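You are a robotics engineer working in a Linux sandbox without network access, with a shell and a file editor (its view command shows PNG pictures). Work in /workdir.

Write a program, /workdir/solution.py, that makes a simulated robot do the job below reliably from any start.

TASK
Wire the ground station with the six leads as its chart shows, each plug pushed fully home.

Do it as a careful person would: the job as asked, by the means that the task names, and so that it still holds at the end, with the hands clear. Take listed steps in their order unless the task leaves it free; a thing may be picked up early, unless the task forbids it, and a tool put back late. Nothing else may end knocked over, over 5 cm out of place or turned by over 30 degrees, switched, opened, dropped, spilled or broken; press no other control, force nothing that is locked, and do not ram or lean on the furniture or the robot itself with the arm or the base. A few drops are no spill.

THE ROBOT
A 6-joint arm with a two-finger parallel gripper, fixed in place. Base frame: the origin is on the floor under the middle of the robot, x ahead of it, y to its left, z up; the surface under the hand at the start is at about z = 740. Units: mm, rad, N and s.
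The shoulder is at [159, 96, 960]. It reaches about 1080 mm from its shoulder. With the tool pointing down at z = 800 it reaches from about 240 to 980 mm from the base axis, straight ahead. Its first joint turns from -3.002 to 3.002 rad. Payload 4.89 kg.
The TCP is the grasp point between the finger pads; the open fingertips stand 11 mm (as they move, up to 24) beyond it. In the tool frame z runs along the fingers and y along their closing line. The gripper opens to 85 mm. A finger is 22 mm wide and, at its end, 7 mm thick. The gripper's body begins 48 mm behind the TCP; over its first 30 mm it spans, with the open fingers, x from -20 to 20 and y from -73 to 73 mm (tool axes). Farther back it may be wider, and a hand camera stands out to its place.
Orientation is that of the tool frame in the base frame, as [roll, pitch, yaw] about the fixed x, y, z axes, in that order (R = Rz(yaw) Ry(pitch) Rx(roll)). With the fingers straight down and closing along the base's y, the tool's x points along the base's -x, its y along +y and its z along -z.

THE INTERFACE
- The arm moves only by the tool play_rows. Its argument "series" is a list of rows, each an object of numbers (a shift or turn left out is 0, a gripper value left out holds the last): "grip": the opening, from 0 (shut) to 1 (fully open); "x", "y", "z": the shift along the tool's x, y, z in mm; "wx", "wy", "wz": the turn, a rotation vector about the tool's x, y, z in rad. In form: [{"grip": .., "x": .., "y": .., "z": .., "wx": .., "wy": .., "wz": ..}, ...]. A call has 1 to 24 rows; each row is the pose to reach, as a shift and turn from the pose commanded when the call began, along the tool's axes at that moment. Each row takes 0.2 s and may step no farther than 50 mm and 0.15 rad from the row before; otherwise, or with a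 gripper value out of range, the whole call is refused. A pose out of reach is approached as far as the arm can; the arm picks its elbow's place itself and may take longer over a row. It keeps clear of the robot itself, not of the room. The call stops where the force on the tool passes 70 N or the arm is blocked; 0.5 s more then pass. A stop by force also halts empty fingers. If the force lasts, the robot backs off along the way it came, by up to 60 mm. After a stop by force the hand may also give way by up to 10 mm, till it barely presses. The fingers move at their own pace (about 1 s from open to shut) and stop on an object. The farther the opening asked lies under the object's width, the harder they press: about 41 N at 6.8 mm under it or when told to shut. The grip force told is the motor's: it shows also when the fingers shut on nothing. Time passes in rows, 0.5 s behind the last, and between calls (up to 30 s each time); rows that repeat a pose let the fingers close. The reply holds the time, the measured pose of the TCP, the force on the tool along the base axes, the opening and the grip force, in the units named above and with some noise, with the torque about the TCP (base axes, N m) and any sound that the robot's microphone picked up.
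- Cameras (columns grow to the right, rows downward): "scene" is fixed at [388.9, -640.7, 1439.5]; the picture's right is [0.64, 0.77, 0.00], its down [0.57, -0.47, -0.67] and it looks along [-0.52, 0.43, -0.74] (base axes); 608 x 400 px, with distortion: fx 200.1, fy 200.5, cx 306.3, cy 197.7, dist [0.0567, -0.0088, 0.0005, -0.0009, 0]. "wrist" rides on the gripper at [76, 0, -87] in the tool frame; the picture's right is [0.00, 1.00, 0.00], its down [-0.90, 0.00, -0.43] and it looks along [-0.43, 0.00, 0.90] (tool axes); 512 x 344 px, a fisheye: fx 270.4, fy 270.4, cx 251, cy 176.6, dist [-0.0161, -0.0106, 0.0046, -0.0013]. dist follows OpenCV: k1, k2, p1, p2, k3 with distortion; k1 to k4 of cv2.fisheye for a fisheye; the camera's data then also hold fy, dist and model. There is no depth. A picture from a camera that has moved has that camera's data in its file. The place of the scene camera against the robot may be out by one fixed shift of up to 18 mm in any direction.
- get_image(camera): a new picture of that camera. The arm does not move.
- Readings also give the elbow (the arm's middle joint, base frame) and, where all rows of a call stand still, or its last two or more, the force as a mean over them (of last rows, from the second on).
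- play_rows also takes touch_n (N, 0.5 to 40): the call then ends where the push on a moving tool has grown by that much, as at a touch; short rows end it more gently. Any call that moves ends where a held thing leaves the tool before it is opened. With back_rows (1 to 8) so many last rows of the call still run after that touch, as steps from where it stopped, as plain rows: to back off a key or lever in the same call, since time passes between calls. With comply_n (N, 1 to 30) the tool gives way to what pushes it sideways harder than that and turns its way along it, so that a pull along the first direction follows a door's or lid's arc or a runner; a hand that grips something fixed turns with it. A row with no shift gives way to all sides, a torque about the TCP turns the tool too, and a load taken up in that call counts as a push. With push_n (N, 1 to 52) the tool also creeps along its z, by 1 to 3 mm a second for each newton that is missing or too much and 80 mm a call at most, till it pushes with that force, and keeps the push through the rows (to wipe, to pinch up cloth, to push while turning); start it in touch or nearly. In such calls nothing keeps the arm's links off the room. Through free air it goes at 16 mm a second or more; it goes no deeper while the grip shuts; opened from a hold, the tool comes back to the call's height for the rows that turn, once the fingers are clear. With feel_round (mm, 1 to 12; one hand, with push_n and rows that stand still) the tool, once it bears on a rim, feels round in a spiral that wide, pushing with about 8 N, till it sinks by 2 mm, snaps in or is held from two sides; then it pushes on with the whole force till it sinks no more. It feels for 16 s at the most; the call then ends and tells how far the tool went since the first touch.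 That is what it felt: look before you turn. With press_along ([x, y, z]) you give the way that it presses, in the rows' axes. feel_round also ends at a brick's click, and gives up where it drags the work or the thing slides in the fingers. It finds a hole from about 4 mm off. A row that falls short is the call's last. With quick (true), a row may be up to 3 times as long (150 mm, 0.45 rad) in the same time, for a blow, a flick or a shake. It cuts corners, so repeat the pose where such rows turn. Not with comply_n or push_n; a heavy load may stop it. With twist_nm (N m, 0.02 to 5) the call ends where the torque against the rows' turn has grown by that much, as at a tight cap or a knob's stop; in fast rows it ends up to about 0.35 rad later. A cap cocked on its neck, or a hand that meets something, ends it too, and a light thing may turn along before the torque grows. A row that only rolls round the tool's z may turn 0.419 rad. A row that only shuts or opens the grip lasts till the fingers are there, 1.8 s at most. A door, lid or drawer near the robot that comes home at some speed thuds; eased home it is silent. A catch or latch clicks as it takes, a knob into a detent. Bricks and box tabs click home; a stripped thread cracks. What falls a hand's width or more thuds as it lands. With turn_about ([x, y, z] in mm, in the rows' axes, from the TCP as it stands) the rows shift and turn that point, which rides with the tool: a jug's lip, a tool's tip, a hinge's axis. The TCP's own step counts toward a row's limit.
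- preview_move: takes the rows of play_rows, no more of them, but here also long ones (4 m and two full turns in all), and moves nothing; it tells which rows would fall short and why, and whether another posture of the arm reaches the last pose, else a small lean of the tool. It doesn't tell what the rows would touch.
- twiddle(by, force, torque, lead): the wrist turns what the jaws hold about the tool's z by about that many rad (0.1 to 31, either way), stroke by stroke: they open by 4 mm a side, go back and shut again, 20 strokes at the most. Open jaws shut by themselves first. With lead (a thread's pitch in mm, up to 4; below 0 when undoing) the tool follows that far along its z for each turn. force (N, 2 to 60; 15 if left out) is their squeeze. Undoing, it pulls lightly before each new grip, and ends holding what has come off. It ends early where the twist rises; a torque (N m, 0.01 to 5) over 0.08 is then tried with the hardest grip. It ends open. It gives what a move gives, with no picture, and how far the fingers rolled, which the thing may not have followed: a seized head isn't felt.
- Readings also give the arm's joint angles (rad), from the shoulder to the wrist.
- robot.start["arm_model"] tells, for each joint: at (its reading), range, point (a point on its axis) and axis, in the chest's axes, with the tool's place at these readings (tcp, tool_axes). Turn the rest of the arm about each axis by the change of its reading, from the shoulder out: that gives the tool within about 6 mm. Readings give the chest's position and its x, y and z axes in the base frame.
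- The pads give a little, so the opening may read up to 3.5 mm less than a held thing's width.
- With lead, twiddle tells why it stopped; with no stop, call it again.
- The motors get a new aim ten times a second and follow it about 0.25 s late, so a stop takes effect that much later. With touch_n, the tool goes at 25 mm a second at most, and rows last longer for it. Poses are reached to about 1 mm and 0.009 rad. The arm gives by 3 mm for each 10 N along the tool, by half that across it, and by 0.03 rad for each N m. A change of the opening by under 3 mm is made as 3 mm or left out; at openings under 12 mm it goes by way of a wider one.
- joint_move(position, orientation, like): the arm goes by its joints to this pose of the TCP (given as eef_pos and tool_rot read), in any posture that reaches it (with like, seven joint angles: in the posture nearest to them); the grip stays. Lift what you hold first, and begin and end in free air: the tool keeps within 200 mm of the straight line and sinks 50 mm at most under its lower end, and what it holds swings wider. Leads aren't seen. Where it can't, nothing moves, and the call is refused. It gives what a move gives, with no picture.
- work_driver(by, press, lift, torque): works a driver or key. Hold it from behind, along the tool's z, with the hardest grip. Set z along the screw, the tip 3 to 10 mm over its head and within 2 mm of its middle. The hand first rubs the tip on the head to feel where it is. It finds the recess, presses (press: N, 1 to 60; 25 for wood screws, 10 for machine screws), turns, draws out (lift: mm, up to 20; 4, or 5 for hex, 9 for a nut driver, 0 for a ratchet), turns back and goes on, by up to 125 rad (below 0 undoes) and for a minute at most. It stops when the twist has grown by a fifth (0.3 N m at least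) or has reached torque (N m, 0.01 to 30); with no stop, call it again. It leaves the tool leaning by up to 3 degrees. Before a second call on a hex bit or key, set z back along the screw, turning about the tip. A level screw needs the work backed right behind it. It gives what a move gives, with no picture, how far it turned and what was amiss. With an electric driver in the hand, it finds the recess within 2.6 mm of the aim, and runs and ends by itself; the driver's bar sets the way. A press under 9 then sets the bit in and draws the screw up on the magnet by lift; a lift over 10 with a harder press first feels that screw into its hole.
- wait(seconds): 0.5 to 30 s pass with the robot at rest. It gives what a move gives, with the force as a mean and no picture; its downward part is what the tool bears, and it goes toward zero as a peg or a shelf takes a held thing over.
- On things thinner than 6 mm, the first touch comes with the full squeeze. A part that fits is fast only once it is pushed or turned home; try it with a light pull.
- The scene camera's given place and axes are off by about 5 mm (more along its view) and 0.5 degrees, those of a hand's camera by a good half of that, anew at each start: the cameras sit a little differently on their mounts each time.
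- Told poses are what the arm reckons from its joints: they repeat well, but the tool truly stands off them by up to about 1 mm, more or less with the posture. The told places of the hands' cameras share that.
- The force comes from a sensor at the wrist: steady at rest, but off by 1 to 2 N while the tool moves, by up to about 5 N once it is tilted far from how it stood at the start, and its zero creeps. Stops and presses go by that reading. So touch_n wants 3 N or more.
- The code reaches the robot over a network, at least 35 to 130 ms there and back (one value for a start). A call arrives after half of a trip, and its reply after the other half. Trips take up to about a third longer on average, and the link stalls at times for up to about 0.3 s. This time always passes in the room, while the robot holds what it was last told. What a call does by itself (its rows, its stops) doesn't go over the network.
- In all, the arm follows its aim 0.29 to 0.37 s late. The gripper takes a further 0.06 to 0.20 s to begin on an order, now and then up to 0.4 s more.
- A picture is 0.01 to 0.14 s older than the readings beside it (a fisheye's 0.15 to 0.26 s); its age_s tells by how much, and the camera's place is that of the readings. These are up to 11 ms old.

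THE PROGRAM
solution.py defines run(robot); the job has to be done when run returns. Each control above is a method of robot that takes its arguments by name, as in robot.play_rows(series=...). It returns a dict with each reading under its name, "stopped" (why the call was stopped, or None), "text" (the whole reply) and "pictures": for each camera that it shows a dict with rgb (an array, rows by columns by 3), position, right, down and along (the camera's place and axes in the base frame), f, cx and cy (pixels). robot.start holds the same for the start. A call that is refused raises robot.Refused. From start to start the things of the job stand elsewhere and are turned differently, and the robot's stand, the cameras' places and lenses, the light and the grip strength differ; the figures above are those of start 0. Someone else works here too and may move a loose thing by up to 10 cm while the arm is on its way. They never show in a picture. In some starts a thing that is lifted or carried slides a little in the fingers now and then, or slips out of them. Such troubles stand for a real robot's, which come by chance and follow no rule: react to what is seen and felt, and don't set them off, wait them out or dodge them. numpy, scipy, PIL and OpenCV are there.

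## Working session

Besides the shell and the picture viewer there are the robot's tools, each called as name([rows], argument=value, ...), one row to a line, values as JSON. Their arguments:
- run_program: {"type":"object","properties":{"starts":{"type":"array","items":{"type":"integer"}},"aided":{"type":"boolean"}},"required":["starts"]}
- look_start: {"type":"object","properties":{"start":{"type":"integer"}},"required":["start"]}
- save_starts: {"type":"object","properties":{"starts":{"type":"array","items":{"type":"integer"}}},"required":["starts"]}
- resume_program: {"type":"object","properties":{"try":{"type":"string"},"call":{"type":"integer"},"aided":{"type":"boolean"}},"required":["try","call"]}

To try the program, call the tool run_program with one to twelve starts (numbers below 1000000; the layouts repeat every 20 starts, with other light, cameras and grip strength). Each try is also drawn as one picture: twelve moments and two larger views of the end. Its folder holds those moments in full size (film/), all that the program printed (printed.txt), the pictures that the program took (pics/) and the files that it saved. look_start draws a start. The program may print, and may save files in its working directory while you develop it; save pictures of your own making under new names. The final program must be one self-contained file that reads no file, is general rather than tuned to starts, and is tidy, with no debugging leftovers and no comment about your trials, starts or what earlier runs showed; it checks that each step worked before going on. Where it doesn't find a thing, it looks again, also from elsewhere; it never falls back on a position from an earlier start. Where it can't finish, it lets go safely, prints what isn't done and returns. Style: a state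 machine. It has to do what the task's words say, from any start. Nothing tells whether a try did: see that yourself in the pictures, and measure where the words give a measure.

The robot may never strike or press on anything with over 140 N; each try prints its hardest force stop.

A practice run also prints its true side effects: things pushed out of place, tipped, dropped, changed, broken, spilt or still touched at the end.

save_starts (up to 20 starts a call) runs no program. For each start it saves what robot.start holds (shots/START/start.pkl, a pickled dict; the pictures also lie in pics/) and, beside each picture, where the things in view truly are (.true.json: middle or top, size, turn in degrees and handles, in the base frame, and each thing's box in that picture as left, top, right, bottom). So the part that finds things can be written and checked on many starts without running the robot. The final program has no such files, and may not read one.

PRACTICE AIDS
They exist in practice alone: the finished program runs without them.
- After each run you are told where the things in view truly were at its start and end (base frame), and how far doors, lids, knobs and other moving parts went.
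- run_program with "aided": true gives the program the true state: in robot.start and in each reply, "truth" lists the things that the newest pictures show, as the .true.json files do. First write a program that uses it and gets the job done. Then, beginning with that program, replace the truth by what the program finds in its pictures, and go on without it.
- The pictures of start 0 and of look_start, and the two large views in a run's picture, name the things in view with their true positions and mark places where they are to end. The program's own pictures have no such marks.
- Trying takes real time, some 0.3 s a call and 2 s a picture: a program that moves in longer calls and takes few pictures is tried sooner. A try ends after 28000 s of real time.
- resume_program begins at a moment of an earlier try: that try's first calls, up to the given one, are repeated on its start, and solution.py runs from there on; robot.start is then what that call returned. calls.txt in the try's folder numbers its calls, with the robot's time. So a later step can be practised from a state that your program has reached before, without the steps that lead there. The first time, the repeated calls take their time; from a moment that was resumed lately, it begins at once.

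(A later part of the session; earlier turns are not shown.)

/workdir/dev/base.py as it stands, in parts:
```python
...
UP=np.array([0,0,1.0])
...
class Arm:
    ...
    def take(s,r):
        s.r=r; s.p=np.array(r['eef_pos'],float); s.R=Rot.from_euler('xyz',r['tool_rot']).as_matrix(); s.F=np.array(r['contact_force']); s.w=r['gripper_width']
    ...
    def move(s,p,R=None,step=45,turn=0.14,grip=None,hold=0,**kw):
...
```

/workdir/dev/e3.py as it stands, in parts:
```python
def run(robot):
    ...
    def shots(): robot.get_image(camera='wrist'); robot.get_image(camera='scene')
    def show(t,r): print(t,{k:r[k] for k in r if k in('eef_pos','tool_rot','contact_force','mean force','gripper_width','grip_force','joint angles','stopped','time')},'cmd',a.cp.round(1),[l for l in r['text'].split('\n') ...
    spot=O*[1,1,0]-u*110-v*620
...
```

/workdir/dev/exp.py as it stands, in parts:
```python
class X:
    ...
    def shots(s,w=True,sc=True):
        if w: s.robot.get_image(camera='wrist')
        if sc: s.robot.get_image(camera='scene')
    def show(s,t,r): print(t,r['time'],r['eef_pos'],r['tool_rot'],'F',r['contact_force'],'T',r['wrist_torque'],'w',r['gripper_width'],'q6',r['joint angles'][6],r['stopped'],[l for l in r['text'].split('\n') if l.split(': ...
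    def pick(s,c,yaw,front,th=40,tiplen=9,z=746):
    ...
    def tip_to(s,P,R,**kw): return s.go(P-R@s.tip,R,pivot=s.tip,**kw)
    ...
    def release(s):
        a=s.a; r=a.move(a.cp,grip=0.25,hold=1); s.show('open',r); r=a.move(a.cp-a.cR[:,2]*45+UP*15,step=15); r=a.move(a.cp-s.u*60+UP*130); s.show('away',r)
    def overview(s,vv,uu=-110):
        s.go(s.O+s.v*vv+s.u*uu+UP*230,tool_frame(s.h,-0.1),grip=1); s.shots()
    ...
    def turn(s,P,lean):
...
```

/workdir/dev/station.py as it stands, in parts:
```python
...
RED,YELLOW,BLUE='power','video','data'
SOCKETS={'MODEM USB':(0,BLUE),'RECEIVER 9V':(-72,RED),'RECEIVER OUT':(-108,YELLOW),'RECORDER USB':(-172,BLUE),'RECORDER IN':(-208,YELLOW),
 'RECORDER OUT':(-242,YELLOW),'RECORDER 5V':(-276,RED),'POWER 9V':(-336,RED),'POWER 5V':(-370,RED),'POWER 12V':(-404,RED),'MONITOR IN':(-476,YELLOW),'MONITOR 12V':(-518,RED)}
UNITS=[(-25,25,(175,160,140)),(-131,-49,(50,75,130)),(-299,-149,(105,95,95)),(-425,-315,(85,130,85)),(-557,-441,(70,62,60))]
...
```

View /workdir/view/a.png

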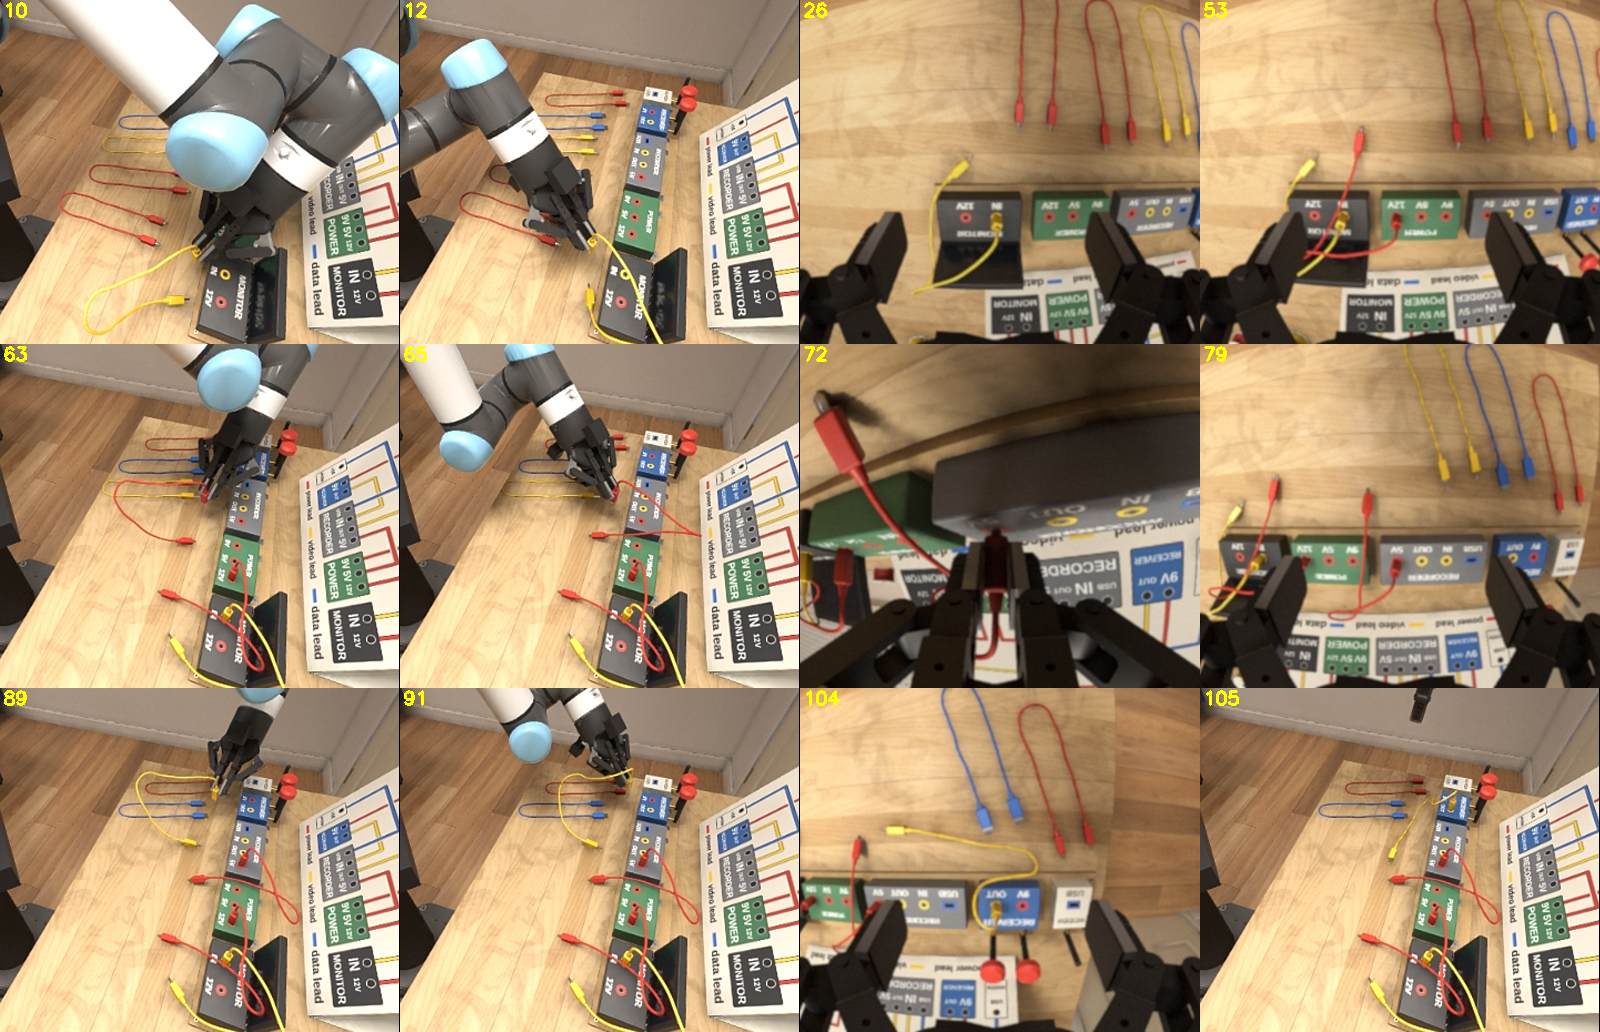

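```bash
cd /workdir; cat > dev/e7.py <<'E'
def run(robot):
    x=X(robot,[762.4,-202.1,783],math.radians(-45),[0.81,3.44,2.1,0.04,-0.71,0.31]); a=x.a
    x.show=lambda t,r:print(t,r['eef_pos'],r['contact_force'],r['gripper_width'],r['joint angles'][6],(r['stopped'] or '')[:50])
    def log(r,name):
        print('  ',(a.p+a.R@x.tip-x.S(name)).round(1),'cmd',(a.cp+a.cR@x.tip-x.S(name))[2].round(1),r['mean force'],[l for l in r['text'].split('\n') if l.split(':')[0] not in r],[(k,r[k]) for k in r if k not in K])
    for c,yaw,front,tl,name,z,off,lean in[((597.6,-211.3),63.5,14,11,'RECORDER USB',744,(0,0),0),((485,-316),55,14,9,'RECORDER 5V',746,(-0.5,0),0.4),((553,-231),62,11.5,14,'RECEIVER OUT',746,(-0.7,0),0.4)]:
        x.pick(c,yaw,front,th=45,tiplen=tl,z=z); x.shots(sc=False)
        S=x.S(name)+x.u*off[0]; R=x.turn(S-x.u*60+UP*30,lean)
        x.tip_to(S+UP*20,R); r=x.tip_to(S+UP*1,R); K=set(r); x.shots(sc=False); print(name)
        for k in range(22):
            r=a.move(a.cp-UP*(1.5 if k>2 else 1),hold=2); log(r,name)
            if r['mean force'][2]>36: break
        x.shots(sc=False)
        for k in range(22):
            r=a.move(a.cp+UP*(1 if r['mean force'][2]<8 else 3),hold=2); log(r,name)
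            if r['mean force'][2]<-5 or (a.p+a.R@x.tip-S)[2]>-4: break
        r=robot.play_rows(series=[{'x':0.}]*8,push_n=30,press_along=[float(x) for x in a.R.T@-UP]); a.take(r); a.cp,a.cR=a.p.copy(),a.R.copy(); print(r['text'][-900:].replace('\n',' | ')[:400]); log(r,name)
        x.release(); x.overview(SOCKETS[name][0])
E
cat dev/base.py dev/station.py dev/kin.py dev/exp.py dev/e7.py > solution.py
```

```text
(no output)
```

run_program(starts=[9], aided=true)

```text
start 9: the program ran to its end; ended at 225 s after 158 calls; force stops 0; side effects: none; picture: runs/010_start9/film.png
truly, at the start (base frame, mm): power lead middle [604.0, -92.0, 743.0]; power plug middle [716.0, -122.0, 746.0], turned 64.0 degrees; power plug middle [697.0, -161.0, 746.0], turned 64.0 degrees; power lead middle [379.0, -269.0, 743.0]; power plug middle [485.0, -316.0, 746.0], turned 55.0 degrees; power plug middle [460.0, -352.0, 746.0], turned 55.0 degrees; power lead middle [292.0, -322.0, 743.0]; power plug middle [385.0, -392.0, 746.0], turned 42.0 degrees; power plug middle [353.0, -421.0, 746.0], turned 42.0 degrees; video lead middle [440.0, -195.0, 743.0]; video plug middle [553.0, -231.0, 746.0], turned 62.0 degrees; video plug middle [532.0, -269.0, 746.0], turned 62.0 degrees; video lead middle [302.0, -411.0, 743.0]; video plug middle [384.0, -499.0, 746.0], turned 23.0 degrees; video plug middle [343.0, -516.0, 746.0], turned 23.0 degrees; data lead middle [505.0, -140.0, 742.0]
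truly, at the end (base frame, mm): power lead middle [604.0, -92.0, 743.0]; power plug middle [716.0, -122.0, 746.0], turned 64.0 degrees; power plug middle [697.0, -161.0, 746.0], turned 64.0 degrees; power lead middle [550.0, -464.0, 813.0]; power plug middle [568.0, -397.0, 797.0], turned -158.0 degrees; power plug middle [486.0, -375.0, 755.0], turned -158.0 degrees; power lead middle [292.0, -322.0, 743.0]; power plug middle [385.0, -392.0, 746.0], turned 42.0 degrees; power plug middle [353.0, -421.0, 746.0], turned 42.0 degrees; video lead middle [640.0, -244.0, 771.0]; video plug middle [687.0, -278.0, 795.0], turned -158.0 degrees; video plug middle [526.0, -318.0, 746.0], turned -43.0 degrees; video lead middle [302.0, -411.0, 743.0]; video plug middle [384.0, -499.0, 746.0], turned 23.0 degrees; video plug middle [343.0, -516.0, 746.0], turned 23.0 degrees; data lead middle [582.0, -323.0, 779.0]
2 -0.3 -0.3] cmd -1.0 [-1.39, 1.9, 0.9] [] []
   [-0.1 -0.4 -0.6] cmd -2.0 [-0.6, 1.31, 2.71] [] []
   [ 0.9 -0.7 -2.2] cmd -3.5 [1.35, 0.12, 3.2] [] []
   [ 0.8 -0.7 -2.7] cmd -5.0 [1.5, 0.1, 4.1] [] []
   [ 0.8 -0.8 -4. ] cmd -6.5 [1.58, 0.02, 4.96] [] []
   [ 0.7 -0.9 -6.8] cmd -8.0 [1.36, -0.48, 4.02] [] []
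   [ 0.7 -0.8 -7.4] cmd -9.5 [0.86, -0.32, 5.99] [] []
   [ 0.7 -0.8 -7.9] cmd -11.0 [0.51, -0.28, 7.98] [] []
   [ 0.9 -0.8 -8.3] cmd -12.5 [0.13, -0.28, 10.0] [] []
   [ 0.8 -0.9 -8.7] cmd -14.0 [-0.29, -0.26, 12.02] [] []
   [ 0.9 -0.9 -9.2] cmd -15.5 [-0.67, -0.3, 14.08] [] []
   [  0.8  -0.8 -13.1] cmd -17.0 [-0.41, -0.85, 9.87] [] [('heard', 'snap')]
   [  0.8  -0.8 -13.1] cmd -18.5 [-1.21, -0.27, 10.81] [] []
   [  0.9  -0.8 -13.1] cmd -20.0 [-1.86, -0.25, 14.82] [] []
   [  1.   -0.8 -13.1] cmd -21.5 [-2.09, -0.46, 17.21] [] []
   [  0.9  -0.8 -13.2] cmd -23.0 [-2.64, -0.47, 21.31] [] []
   [  1.   -0.8 -13.1] cmd -24.5 [-2.87, -0.61, 23.45] [] []
   [  1.   -0.9 -13.1] cmd -26.0 [-3.5, -0.58, 27.37] [] []
   [  1.2  -0.8 -13.4] cmd -27.5 [-3.73, -0.62, 29.23] [] []
   [  1.3  -0.8 -13.4] cmd -29.0 [-4.4, -0.43, 32.92] [] []
   [  1.2  -0.9 -13.5] cmd -30.5 [-4.63, -0.49, 34.84] [] []
   [  1.2  -0.8 -13.4] cmd -27.5 [-3.95, -0.97, 31.4] [] []
   [  1.2  -0.8 -13.5] cmd -24.5 [-3.03, -1.28, 25.82] [] []
   [  1.2  -0.8 -13.5] cmd -21.5 [-2.19, -1.3, 19.88] [] []
   [  1.1  -0.7 -13.5] cmd -18.5 [-1.4, -1.07, 13.52] [] []
   [  0.9  -0.8 -13.5] cmd -15.5 [-0.44, -0.97, 7.21] [] []
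   [  1.   -0.8 -13.5] cmd -14.5 [-0.18, -0.7, 4.98] [] []
   [  0.9  -0.8 -13.5] cmd -13.5 [0.13, -0.71, 2.99] [] []
   [  0.9  -0.8 -13.5] cmd -12.5 [0.47, -0.74, 0.9] [] []
   [  0.8  -0.8 -13.5] cmd -11.5 [0.68, -0.81, -1.2] [] []
resync [ 1.3 -1.2 -3. ]
   [  0.8  -0.8 -13.5] cmd -13.5 [0.9, -0.89, -3.34] [] []
   [  0.9  -0.7 -13.4] cmd -12.5 [1.06, -0.98, -5.52] [] []
time: 217.0 | eef_pos: [678.8, -259.6, 811.2] | tool_rot: [3.135, 0.815, 1.948] | contact_force: [-2.8, -0.5, 28.5] | mean force: [-2.27, 0.18, 22.46] | wrist_torque: [-0.54, -0.3, 0.1] | gripper_width: 11.8 | grip_force: 37.7 | joint angles: [-0.414, 0.759, 0.0, 1.925, 3.334, 2.103, 0.593] | elbow: [331.0, -111.0, 1267.7] | joints allow a turn about the tool's z of: [2.443, -3.665] | chest positi
   [  0.9  -1.  -13.5] cmd -13.5 [-2.27, 0.18, 22.46] [] []
open [678.8, -259.6, 811.3] [-2.5, 1.5, 1.0] 20.7 0.593 
resync [ -0.1  -1.2 -12. ]
away [623.5, -187.6, 974.6] [-1.8, 0.9, 0.0] 20.7 0.688
```

```bash
cd /workdir; head -n 48 runs/010_start9/printed.txt | sed 's/\[\] \[\]//'; ls runs/010_start9/pics/*.png | xargs -n1 basename | tr '\n' ' '
```

```text
shut [584.3, -205.1, 766.1] [-1.0, 0.3, 1.2] 15.9 2.985 
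turned [582.2, -265.4, 852.5] [-0.7, 0.9, -0.2] 15.9 0.082 
RECORDER USB
   [-0.1 -0.  -0.1] cmd 0.0 [-0.67, 0.77, 0.23] 
   [-0.1  0.1 -0.9] cmd -1.0 [-0.96, 0.48, 0.09] 
   [-0.1 -0.1 -2. ] cmd -2.0 [-0.75, 0.38, 0.79] 
   [ 0.4 -0.2 -3.5] cmd -3.5 [-0.09, 0.41, 2.36] 
   [ 0.3 -0.3 -4.2] cmd -5.0 [-0.2, 0.43, 4.66] 
   [ 0.3 -0.4 -5.1] cmd -6.5 [-0.41, 0.85, 5.76] 
   [ 0.3 -0.4 -5.5] cmd -8.0 [-0.64, 0.94, 8.49] 
   [ 0.1 -0.3 -6.5] cmd -9.5 [-0.4, 0.71, 8.97] 
   [ 0.6 -0.5 -7.1] cmd -11.0 [-0.92, 0.78, 11.34] 
   [ 0.6 -0.5 -7.4] cmd -12.5 [-1.15, 0.91, 13.38] 
   [ 0.4 -0.3 -7.7] cmd -14.0 [-1.2, 1.07, 15.39] 
   [  0.5  -0.2 -11.6] cmd -15.5 [-1.02, 0.66, 10.43] [] [('heard', 'snap')]
   [  0.5  -0.2 -11.8] cmd -17.0 [-1.87, 1.26, 13.97] 
   [  0.5  -0.2 -11.8] cmd -18.5 [-2.0, 1.29, 16.25] 
   [  0.6  -0.2 -11.8] cmd -20.0 [-2.49, 1.7, 19.94] 
   [  0.6  -0.3 -11.8] cmd -21.5 [-2.64, 1.84, 22.3] 
   [  0.6  -0.4 -12. ] cmd -23.0 [-2.69, 1.91, 24.66] 
   [  0.7  -0.4 -12.1] cmd -24.5 [-2.66, 2.01, 28.78] 
   [  1.1  -0.7 -13.6] cmd -26.0 [-1.89, 1.01, 28.69] 
   [  1.1  -0.8 -13.8] cmd -27.5 [-2.44, 1.58, 30.54] 
   [  1.1  -0.8 -13.9] cmd -29.0 [-2.88, 2.09, 34.55] 
   [  1.1  -0.8 -13.8] cmd -30.5 [-3.0, 2.14, 36.85] 
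   [  1.1  -0.8 -13.8] cmd -27.5 [-2.33, 1.6, 31.57] 
   [  1.   -0.8 -13.8] cmd -24.5 [0.78, -0.13, 25.36] 
   [  1.   -0.7 -13.9] cmd -21.5 [1.0, -0.48, 20.65] 
   [  1.   -0.6 -13.8] cmd -18.5 [1.63, -0.98, 14.71] 
   [  0.8  -0.6 -13.8] cmd -15.5 [2.27, -1.48, 8.56] 
   [  0.9  -0.7 -13.8] cmd -12.5 [2.59, -1.87, 1.92] 
   [  1.   -0.8 -13.7] cmd -11.5 [2.64, -1.92, -0.36] 
   [  1.   -0.7 -13.7] cmd -10.5 [2.87, -2.12, -2.18] 
   [  1.   -0.6 -13.8] cmd -9.5 [3.13, -2.36, -3.96] 
   [  0.9  -0.7 -13.7] cmd -8.5 [3.32, -2.51, -5.92] 
time: 68.3 | eef_pos: [625.3, -308.2, 807.7] | tool_rot: [3.138, 0.815, 2.355] | contact_force: [-2.4, 1.8, 29.1] | mean force: [-1.41, 1.35, 22.19] | wrist_torque: [-0.42, -0.39, 0.04] | gripper_width: 15.9 | grip_force: 37.8 | joint angles: [-0.681, 0.726, 0.0, 2.138, 3.676, 1.646, 0.073] | elbow: [284.2, -172.0, 1277.9] | joints allow a turn about the tool's z of: [2.967, -3.142] | chest positi
   [  1.1  -0.9 -14. ] cmd -14.0 [-1.41, 1.35, 22.19] 
open [625.3, -308.1, 807.8] [-1.5, 0.8, 0.6] 21.5 0.073 
resync [  0.6  -1.4 -12.2]
away [560.4, -243.8, 971.7] [-2.2, 1.6, -0.4] 21.5 0.091 
shut [472.8, -307.1, 766.6] [-1.1, 0.8, 0.2] 11.8 2.819 
turned [517.4, -335.2, 851.3] [-2.0, 1.7, -0.1] 11.8 0.323 
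RECORDER 5V
   [-0.8  1.2  1.3] cmd 0.0 [-1.99, 1.17, 3.3] 
   [-0.2  1.   0.9] cmd -1.0 [-1.58, 0.73, 5.34] 
   [0.5 0.3 0.7] cmd -2.0 [0.14, -0.07, 5.3] 
   [ 0.4  0.2 -0.8] cmd -3.5 [0.82, 0.03, 6.18] 
   [ 0.3  0.2 -1.1] cmd -5.0 [0.52, 0.48, 8.46] 
000_scene.png 000_wrist.png 008_wrist.png 011_scene.png 013_scene.png 016_wrist.png 045_wrist.png 065_wrist.png 066_scene.png 074_wrist.png 076_scene.png 078_scene.png 081_wrist.png 105_wrist.png 125_wrist.png 126_scene.png 133_wrist.png 135_scene.png 137_scene.png 140_wrist.png 166_wrist.png 185_wrist.png 186_scene.png 
```

```bash
cd /workdir; ls; ls dev; cat dev/base.py dev/station.py dev/kin.py
```

```text
dev
pics
runs
shots
solution.py
start0
view
base.py
e1.py
e2.py
e3.py
e4.py
e5.py
e6.py
e7.py
exp.py
kin.py
mont.py
pairs.py
station.py
t1.py
t2.py
t3.py
t4.py
t5.py
t6.py
import math, pickle
import numpy as np, cv2
from scipy.spatial.transform import Rotation as Rot
UP=np.array([0,0,1.0])
def unit(v):
    v=np.asarray(v,float); return v/np.linalg.norm(v)
def rotv(v): return Rot.from_rotvec(np.asarray(v,float)).as_matrix()
def tool_frame(heading, tilt):
    """fingers down, leaning by tilt so that they point toward heading; camera on the rear/upper side"""
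    h=np.array([math.cos(heading),math.sin(heading),0]); y=np.cross(UP,h)
    z=h*math.sin(tilt)-UP*math.cos(tilt)
    return np.column_stack([np.cross(y,z),y,z])
class Cam:
    def __init__(s,p):
        s.rgb=p.get('rgb'); s.pos=np.array(p['position'],float)
        s.R=np.column_stack([p['right'],p['down'],p['along']]).astype(float)
        s.f=np.array([p['f'],p.get('fy',p['f'])]); s.c=np.array([p['cx'],p['cy']]); s.k=np.array(p['dist'],float); s.fish=p['model']=='fisheye'
    def project(s,P):
        q=(np.asarray(P,float)-s.pos)@s.R
        if s.fish:
            r=np.hypot(q[...,0],q[...,1])+1e-9; t=np.arctan2(r,q[...,2]); t2=t*t
            td=t*(1+t2*(s.k[0]+t2*(s.k[1]+t2*(s.k[2]+t2*s.k[3]))))
            return q[...,:2]*(td/r)[...,None]*s.f+s.c
        x=q[...,0]/q[...,2]; y=q[...,1]/q[...,2]; r2=x*x+y*y; k=s.k
        g=1+r2*(k[0]+r2*(k[1]+r2*k[4]))
        return np.stack([x*g+2*k[2]*x*y+k[3]*(r2+2*x*x),y*g+k[2]*(r2+2*y*y)+2*k[3]*x*y],-1)*s.f+s.c
    def ray(s,px):
        m=(np.asarray(px,float)-s.c)/s.f
        if s.fish:
            td=np.hypot(m[...,0],m[...,1])+1e-9; t=td.copy()
            for _ in range(8):
                t2=t*t; t=td/(1+t2*(s.k[0]+t2*(s.k[1]+t2*(s.k[2]+t2*s.k[3]))))
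            q=np.concatenate([m*(np.sin(t)/td)[...,None],np.cos(t)[...,None]],-1)
        else:
            u=cv2.undistortPoints(m.reshape(-1,1,2),np.eye(3),s.k).reshape(m.shape)
            q=np.concatenate([u,np.ones(m.shape[:-1]+(1,))],-1); q/=np.linalg.norm(q,axis=-1,keepdims=True)
        return q@s.R.T
    def at_z(s,px,z):
        d=s.ray(px); return s.pos+d*((z-s.pos[2])/d[...,2])[...,None]
class Arm:
    def __init__(s,robot):
        s.robot=robot; s.take(robot.start); s.cp,s.cR=s.p.copy(),s.R.copy(); s.n=0
    def take(s,r):
        s.r=r; s.p=np.array(r['eef_pos'],float); s.R=Rot.from_euler('xyz',r['tool_rot']).as_matrix(); s.F=np.array(r['contact_force']); s.w=r['gripper_width']
    def play(s,poses,grip=None,**kw):
        rows=[]
        for p,R in poses:
            d=s.cR.T@(p-s.cp); w=Rot.from_matrix(s.cR.T@R).as_rotvec()
            row=dict(x=d[0],y=d[1],z=d[2],wx=w[0],wy=w[1],wz=w[2]); row={k:float(v) for k,v in row.items()}
            if grip is not None: row['grip']=float(grip)
            rows.append(row)
        r=s.robot.play_rows(series=rows,**kw); s.take(r)
        if r['stopped']: s.cp,s.cR=s.p.copy(),s.R.copy()
        else: s.cp,s.cR=poses[-1][0].copy(),poses[-1][1].copy()
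        if np.linalg.norm(s.F)<4 and (np.linalg.norm(s.cp-s.p)>3 or Rot.from_matrix(s.cR.T@s.R).magnitude()>0.025): print('resync',(s.p-s.cp).round(1)); s.cp,s.cR=s.p.copy(),s.R.copy()
        return r
    def move(s,p,R=None,step=45,turn=0.14,grip=None,hold=0,**kw):
        p=np.asarray(p,float); R=s.cR if R is None else R
        p0,R0=s.cp.copy(),s.cR.copy(); w=Rot.from_matrix(R@R0.T).as_rotvec()
        n=max(1,math.ceil(np.linalg.norm(p-p0)/step),math.ceil(np.linalg.norm(w)/turn))
        poses=[(p0+(p-p0)*k/n,rotv(w*k/n)@R0) for k in range(1,n+1)]+[(p,R)]*hold
        for i in range(0,len(poses),24):
            r=s.play(poses[i:i+24],grip,**kw)
            if r['stopped']: break
        return r
    def look(s,cam='wrist'):
        r=s.robot.get_image(camera=cam); s.take(r) if 'eef_pos' in r else None
        return Cam(r['pictures'][cam])
from scipy.optimize import least_squares
TABLE=740.0; SOCKET_H=42.0
RED,YELLOW,BLUE='power','video','data'
SOCKETS={'MODEM USB':(0,BLUE),'RECEIVER 9V':(-72,RED),'RECEIVER OUT':(-108,YELLOW),'RECORDER USB':(-172,BLUE),'RECORDER IN':(-208,YELLOW),
 'RECORDER OUT':(-242,YELLOW),'RECORDER 5V':(-276,RED),'POWER 9V':(-336,RED),'POWER 5V':(-370,RED),'POWER 12V':(-404,RED),'MONITOR IN':(-476,YELLOW),'MONITOR 12V':(-518,RED)}
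UNITS=[(-25,25,(175,160,140)),(-131,-49,(50,75,130)),(-299,-149,(105,95,95)),(-425,-315,(85,130,85)),(-557,-441,(70,62,60))]
PAINT={RED:(200,60,50),YELLOW:(220,180,60),BLUE:(55,85,160)}
def lab(rgb): return cv2.cvtColor(rgb.astype(np.float32)/255,cv2.COLOR_RGB2Lab)
def axes(h):
    u=np.array([math.cos(h),math.sin(h),0]); return u,np.cross(UP,u)
def sample(cam,img,P):
    px=cam.project(P).astype(np.float32)
    return cv2.remap(img,px[...,0],px[...,1],cv2.INTER_LINEAR,borderMode=cv2.BORDER_REPLICATE)
def grid(O,a,b,ra,rb): return O+np.asarray(ra)[:,None,None]*a+np.asarray(rb)[None,:,None]*b
def find_station(cam):
    s=3.0; z=TABLE+SOCKET_H
    us=np.arange(-36,48,s); vs=np.arange(-570,36,s); U,V=np.meshgrid(us,vs,indexing='ij')
    t=np.zeros(U.shape+(3,),np.uint8); t[:]=(190,145,95)
    for v0,v1,c in UNITS: t[(V>v0)&(V<v1)&(U>-25)&(U<39)]=c
    for v,k in SOCKETS.values(): t[np.hypot(U,V-v)<7.5]=PAINT[k]
    wgt=np.float32([0.4,1,1]); t=cv2.GaussianBlur(lab(t)*wgt,(0,0),1)
    img=cv2.GaussianBlur(lab(cam.rgb)*wgt,(0,0),1)
    O=cam.at_z(cam.c,z); r=np.arange(-600,600,s)
    def at(h):
        u,v=axes(h); m=cv2.matchTemplate(sample(cam,img,grid(O,u,v,r,r)),t,cv2.TM_CCOEFF_NORMED)
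        _,best,_,(j,i)=cv2.minMaxLoc(m); return best,h,O+(r[i]-us[0])*u+(r[j]-vs[0])*v
    best=max((at(h) for h in np.radians(np.arange(0,360,5))),key=lambda q:q[0])
    return max((at(best[1]+d) for d in np.radians(np.arange(-3,3.1,0.5))),key=lambda q:q[0])
def ring_centre(cam,L,P,u,v,kind,reach):
    s=0.25; r=np.arange(-12-reach,12+reach+s/2,s); k=np.arange(-12,12+s/2,s); U,V=np.meshgrid(k,k,indexing='ij')
    ch={RED:L[...,1],YELLOW:L[...,2]+0.5*L[...,0],BLUE:-L[...,2]}[kind]
    if kind==BLUE: t=((abs(U)<6.3)&(abs(V)<10))&~((abs(U)<3.3)&(abs(V)<7))
    else: t=(np.hypot(U,V)<7.5)&(np.hypot(U,V)>3.9)
    t=cv2.GaussianBlur(t.astype(np.float32),(0,0),0.8/s)
    m=cv2.matchTemplate(sample(cam,np.ascontiguousarray(ch),grid(P,u,v,r,r)),t,cv2.TM_CCOEFF_NORMED)
    _,best,_,(j,i)=cv2.minMaxLoc(m)
    if not(0<i<len(m)-1 and 0<j<len(m)-1): return 0,None
    sub=lambda a,b,c:0.5*(a-c)/(a-2*b+c)
    return best,cam.project(P+u*((i+sub(*m[i-1:i+2,j]))*s-reach)+v*((j+sub(*m[i,j-1:j+2]))*s-reach))
class Kin:
    def __init__(s,start):
        m=start['arm_model']; s.at=np.array(m['at']); s.lim=np.array(m['range']); s.use=[i for i,a in enumerate(m['axis']) if np.any(a)]
        o=np.array(start['chest position']); A=np.array(start['chest axes']).T
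        s.pt=np.array(m['point'])@A.T+o; s.ax=np.array(m['axis'])@A.T; s.tcp=A@m['tcp']+o; s.R0=A@np.array(m['tool_axes']).T
    def fk(s,q):
        R=np.eye(3); t=np.zeros(3); pts=[]; axs=[]
        for i in s.use:
            pts.append(R@s.pt[i]+t); axs.append(R@s.ax[i])
            Q=rotv(unit(s.ax[i])*(q[i]-s.at[i])); t=t+R@(s.pt[i]-Q@s.pt[i]); R=R@Q
        return R@s.tcp+t,R@s.R0,np.array(pts),np.array(axs)
    def ik(s,q,p,R):
        q=np.array(q,float)
        for _ in range(60):
            p0,R0,pts,axs=s.fk(q); e=np.r_[(p-p0)/300,Rot.from_matrix(R@R0.T).as_rotvec()]
            if np.abs(e).max()<1e-3: return q
            J=np.vstack([np.cross(axs,p0-pts).T/300,axs.T]); d=J.T@np.linalg.solve(J@J.T+1e-3*np.eye(6),e)
            q[s.use]+=d*min(1,0.4/np.abs(d).max())
        return None
def swing_roll(R0,R1):
    """R1 = swing * R0 * roll about z"""
    a=np.cross(R0[:,2],R1[:,2]); n=np.linalg.norm(a); sw=a/n*math.atan2(n,R0[:,2]@R1[:,2]) if n>1e-9 else np.zeros(3)
    M=(rotv(sw)@R0).T@R1
    return sw,math.atan2(M[1,0],M[0,0])
def go(a,kin,p,R,pivot=np.zeros(3),step=40,turn=0.13,hold=2,grip=None,**kw):
    p=np.asarray(p,float); p0,R0=a.cp.copy(),a.cR.copy(); sw,roll=swing_roll(R0,R)
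    q=kin.ik(a.r['joint angles'],p,rotv(sw)@R0)
    if q is not None:
        roll=min((roll+k*2*math.pi for k in(-1,0,1)),key=lambda r:abs(q[6]+r))
    c0,c1=p0+R0@pivot,p+R@pivot
    ang=math.hypot(np.linalg.norm(sw),roll)
    n=max(1,math.ceil((np.linalg.norm(c1-c0)+ang*np.linalg.norm(pivot))/step),math.ceil(ang/turn))
    poses=[]
    for k in range(1,n+1):
        Q=rotv(sw*k/n)@R0@rotv([0,0,roll*k/n]); poses.append((c0+(c1-c0)*k/n-Q@pivot,Q))
    poses+=[poses[-1]]*hold
    for i in range(0,len(poses),24):
        r=a.play(poses[i:i+24],grip,**kw)
        if r['stopped']: print('STOP',r['stopped']); break
    return r
FLIP=np.diag([-1.0,-1,1])
def corrected(p,he):
    c=Cam(p); c.pos=c.pos+c.R@he[:3]; c.R=c.R@rotv(he[3:]/100); return c
def calibrate(pics,O,h,free_v=False):
    x=np.r_[O,h*100,np.zeros(6+12)]; vs=np.array([v for v,_ in SOCKETS.values()],float); kinds=[k for _,k in SOCKETS.values()]
    Ls=[lab(p['rgb']) for p in pics]
    def pts(x):
        u,v=axes(x[3]/100); return x[:3]+(vs+x[10:])[:,None]*v,u,v
    for reach in(10,3):
        P,u,v=pts(x); obs=[]
        for p,L in zip(pics,Ls):
            c=corrected(p,x[4:10]); ids=[];px=[]
            for i in range(12):
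                d=P[i]-c.pos
                q=c.project(P[i])
                if -d[2]/np.linalg.norm(d)<0.45 or not(15<q[0]<497 and 15<q[1]<329): continue
                sc,q=ring_centre(c,L,P[i],u,v,kinds[i],reach)
                if sc>0.72: ids.append(i); px.append(q)
            obs.append((ids,np.array(px).reshape(-1,2)))
        def res(x):
            P=pts(x)[0]
            return np.concatenate([(corrected(p,x[4:10]).project(P[ids])-px).ravel() for p,(ids,px) in zip(pics,obs)]+[x[4:7]/10,x[7:10]/2,x[10:]*(0.3 if free_v else 100)])
        s=least_squares(res,x,loss='soft_l1',f_scale=0.5); x=s.x
    print('calib n',[len(i) for i,_ in obs],'rms',np.sqrt(np.mean(s.fun[:-18]**2)).round(2),'O',x[:3].round(1),'h',np.degrees(x[3]/100).round(2),'he',x[4:10].round(2),x[10:].round(2))
    return x[:3],x[3]/100,x[4:10]
def survey(a,kin,robot):
    def shot(): return robot.get_image(camera='wrist')['pictures']['wrist']
    h=math.radians(-45)
    a.move([a.p[0],a.p[1],1150],hold=0)
    a.move([470,-470,1150],tool_frame(h,-0.25),hold=3,grip=1)
    sc,h,O=find_station(Cam(shot())); u,v=axes(h); pics=[]
    for vv,tilt,roll,dist in[(-100,-0.35,0,200),(-400,-0.35,0,200),(-400,0.55,0,240),(-120,0.55,0,240),(-150,0.4,1.4,230),(-250,0.7,2.7,220)]:
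        R=tool_frame(h,tilt)@rotv([0,0,roll]); look=R@unit([-0.33,0,0.94])
        go(a,kin,O+v*vv-look*dist-R@[76,0,-87],R,hold=2); pics.append(shot())
    pickle.dump((pics,O,h),open('calib.pkl','wb'))
    return calibrate(pics,O,h,True)
```

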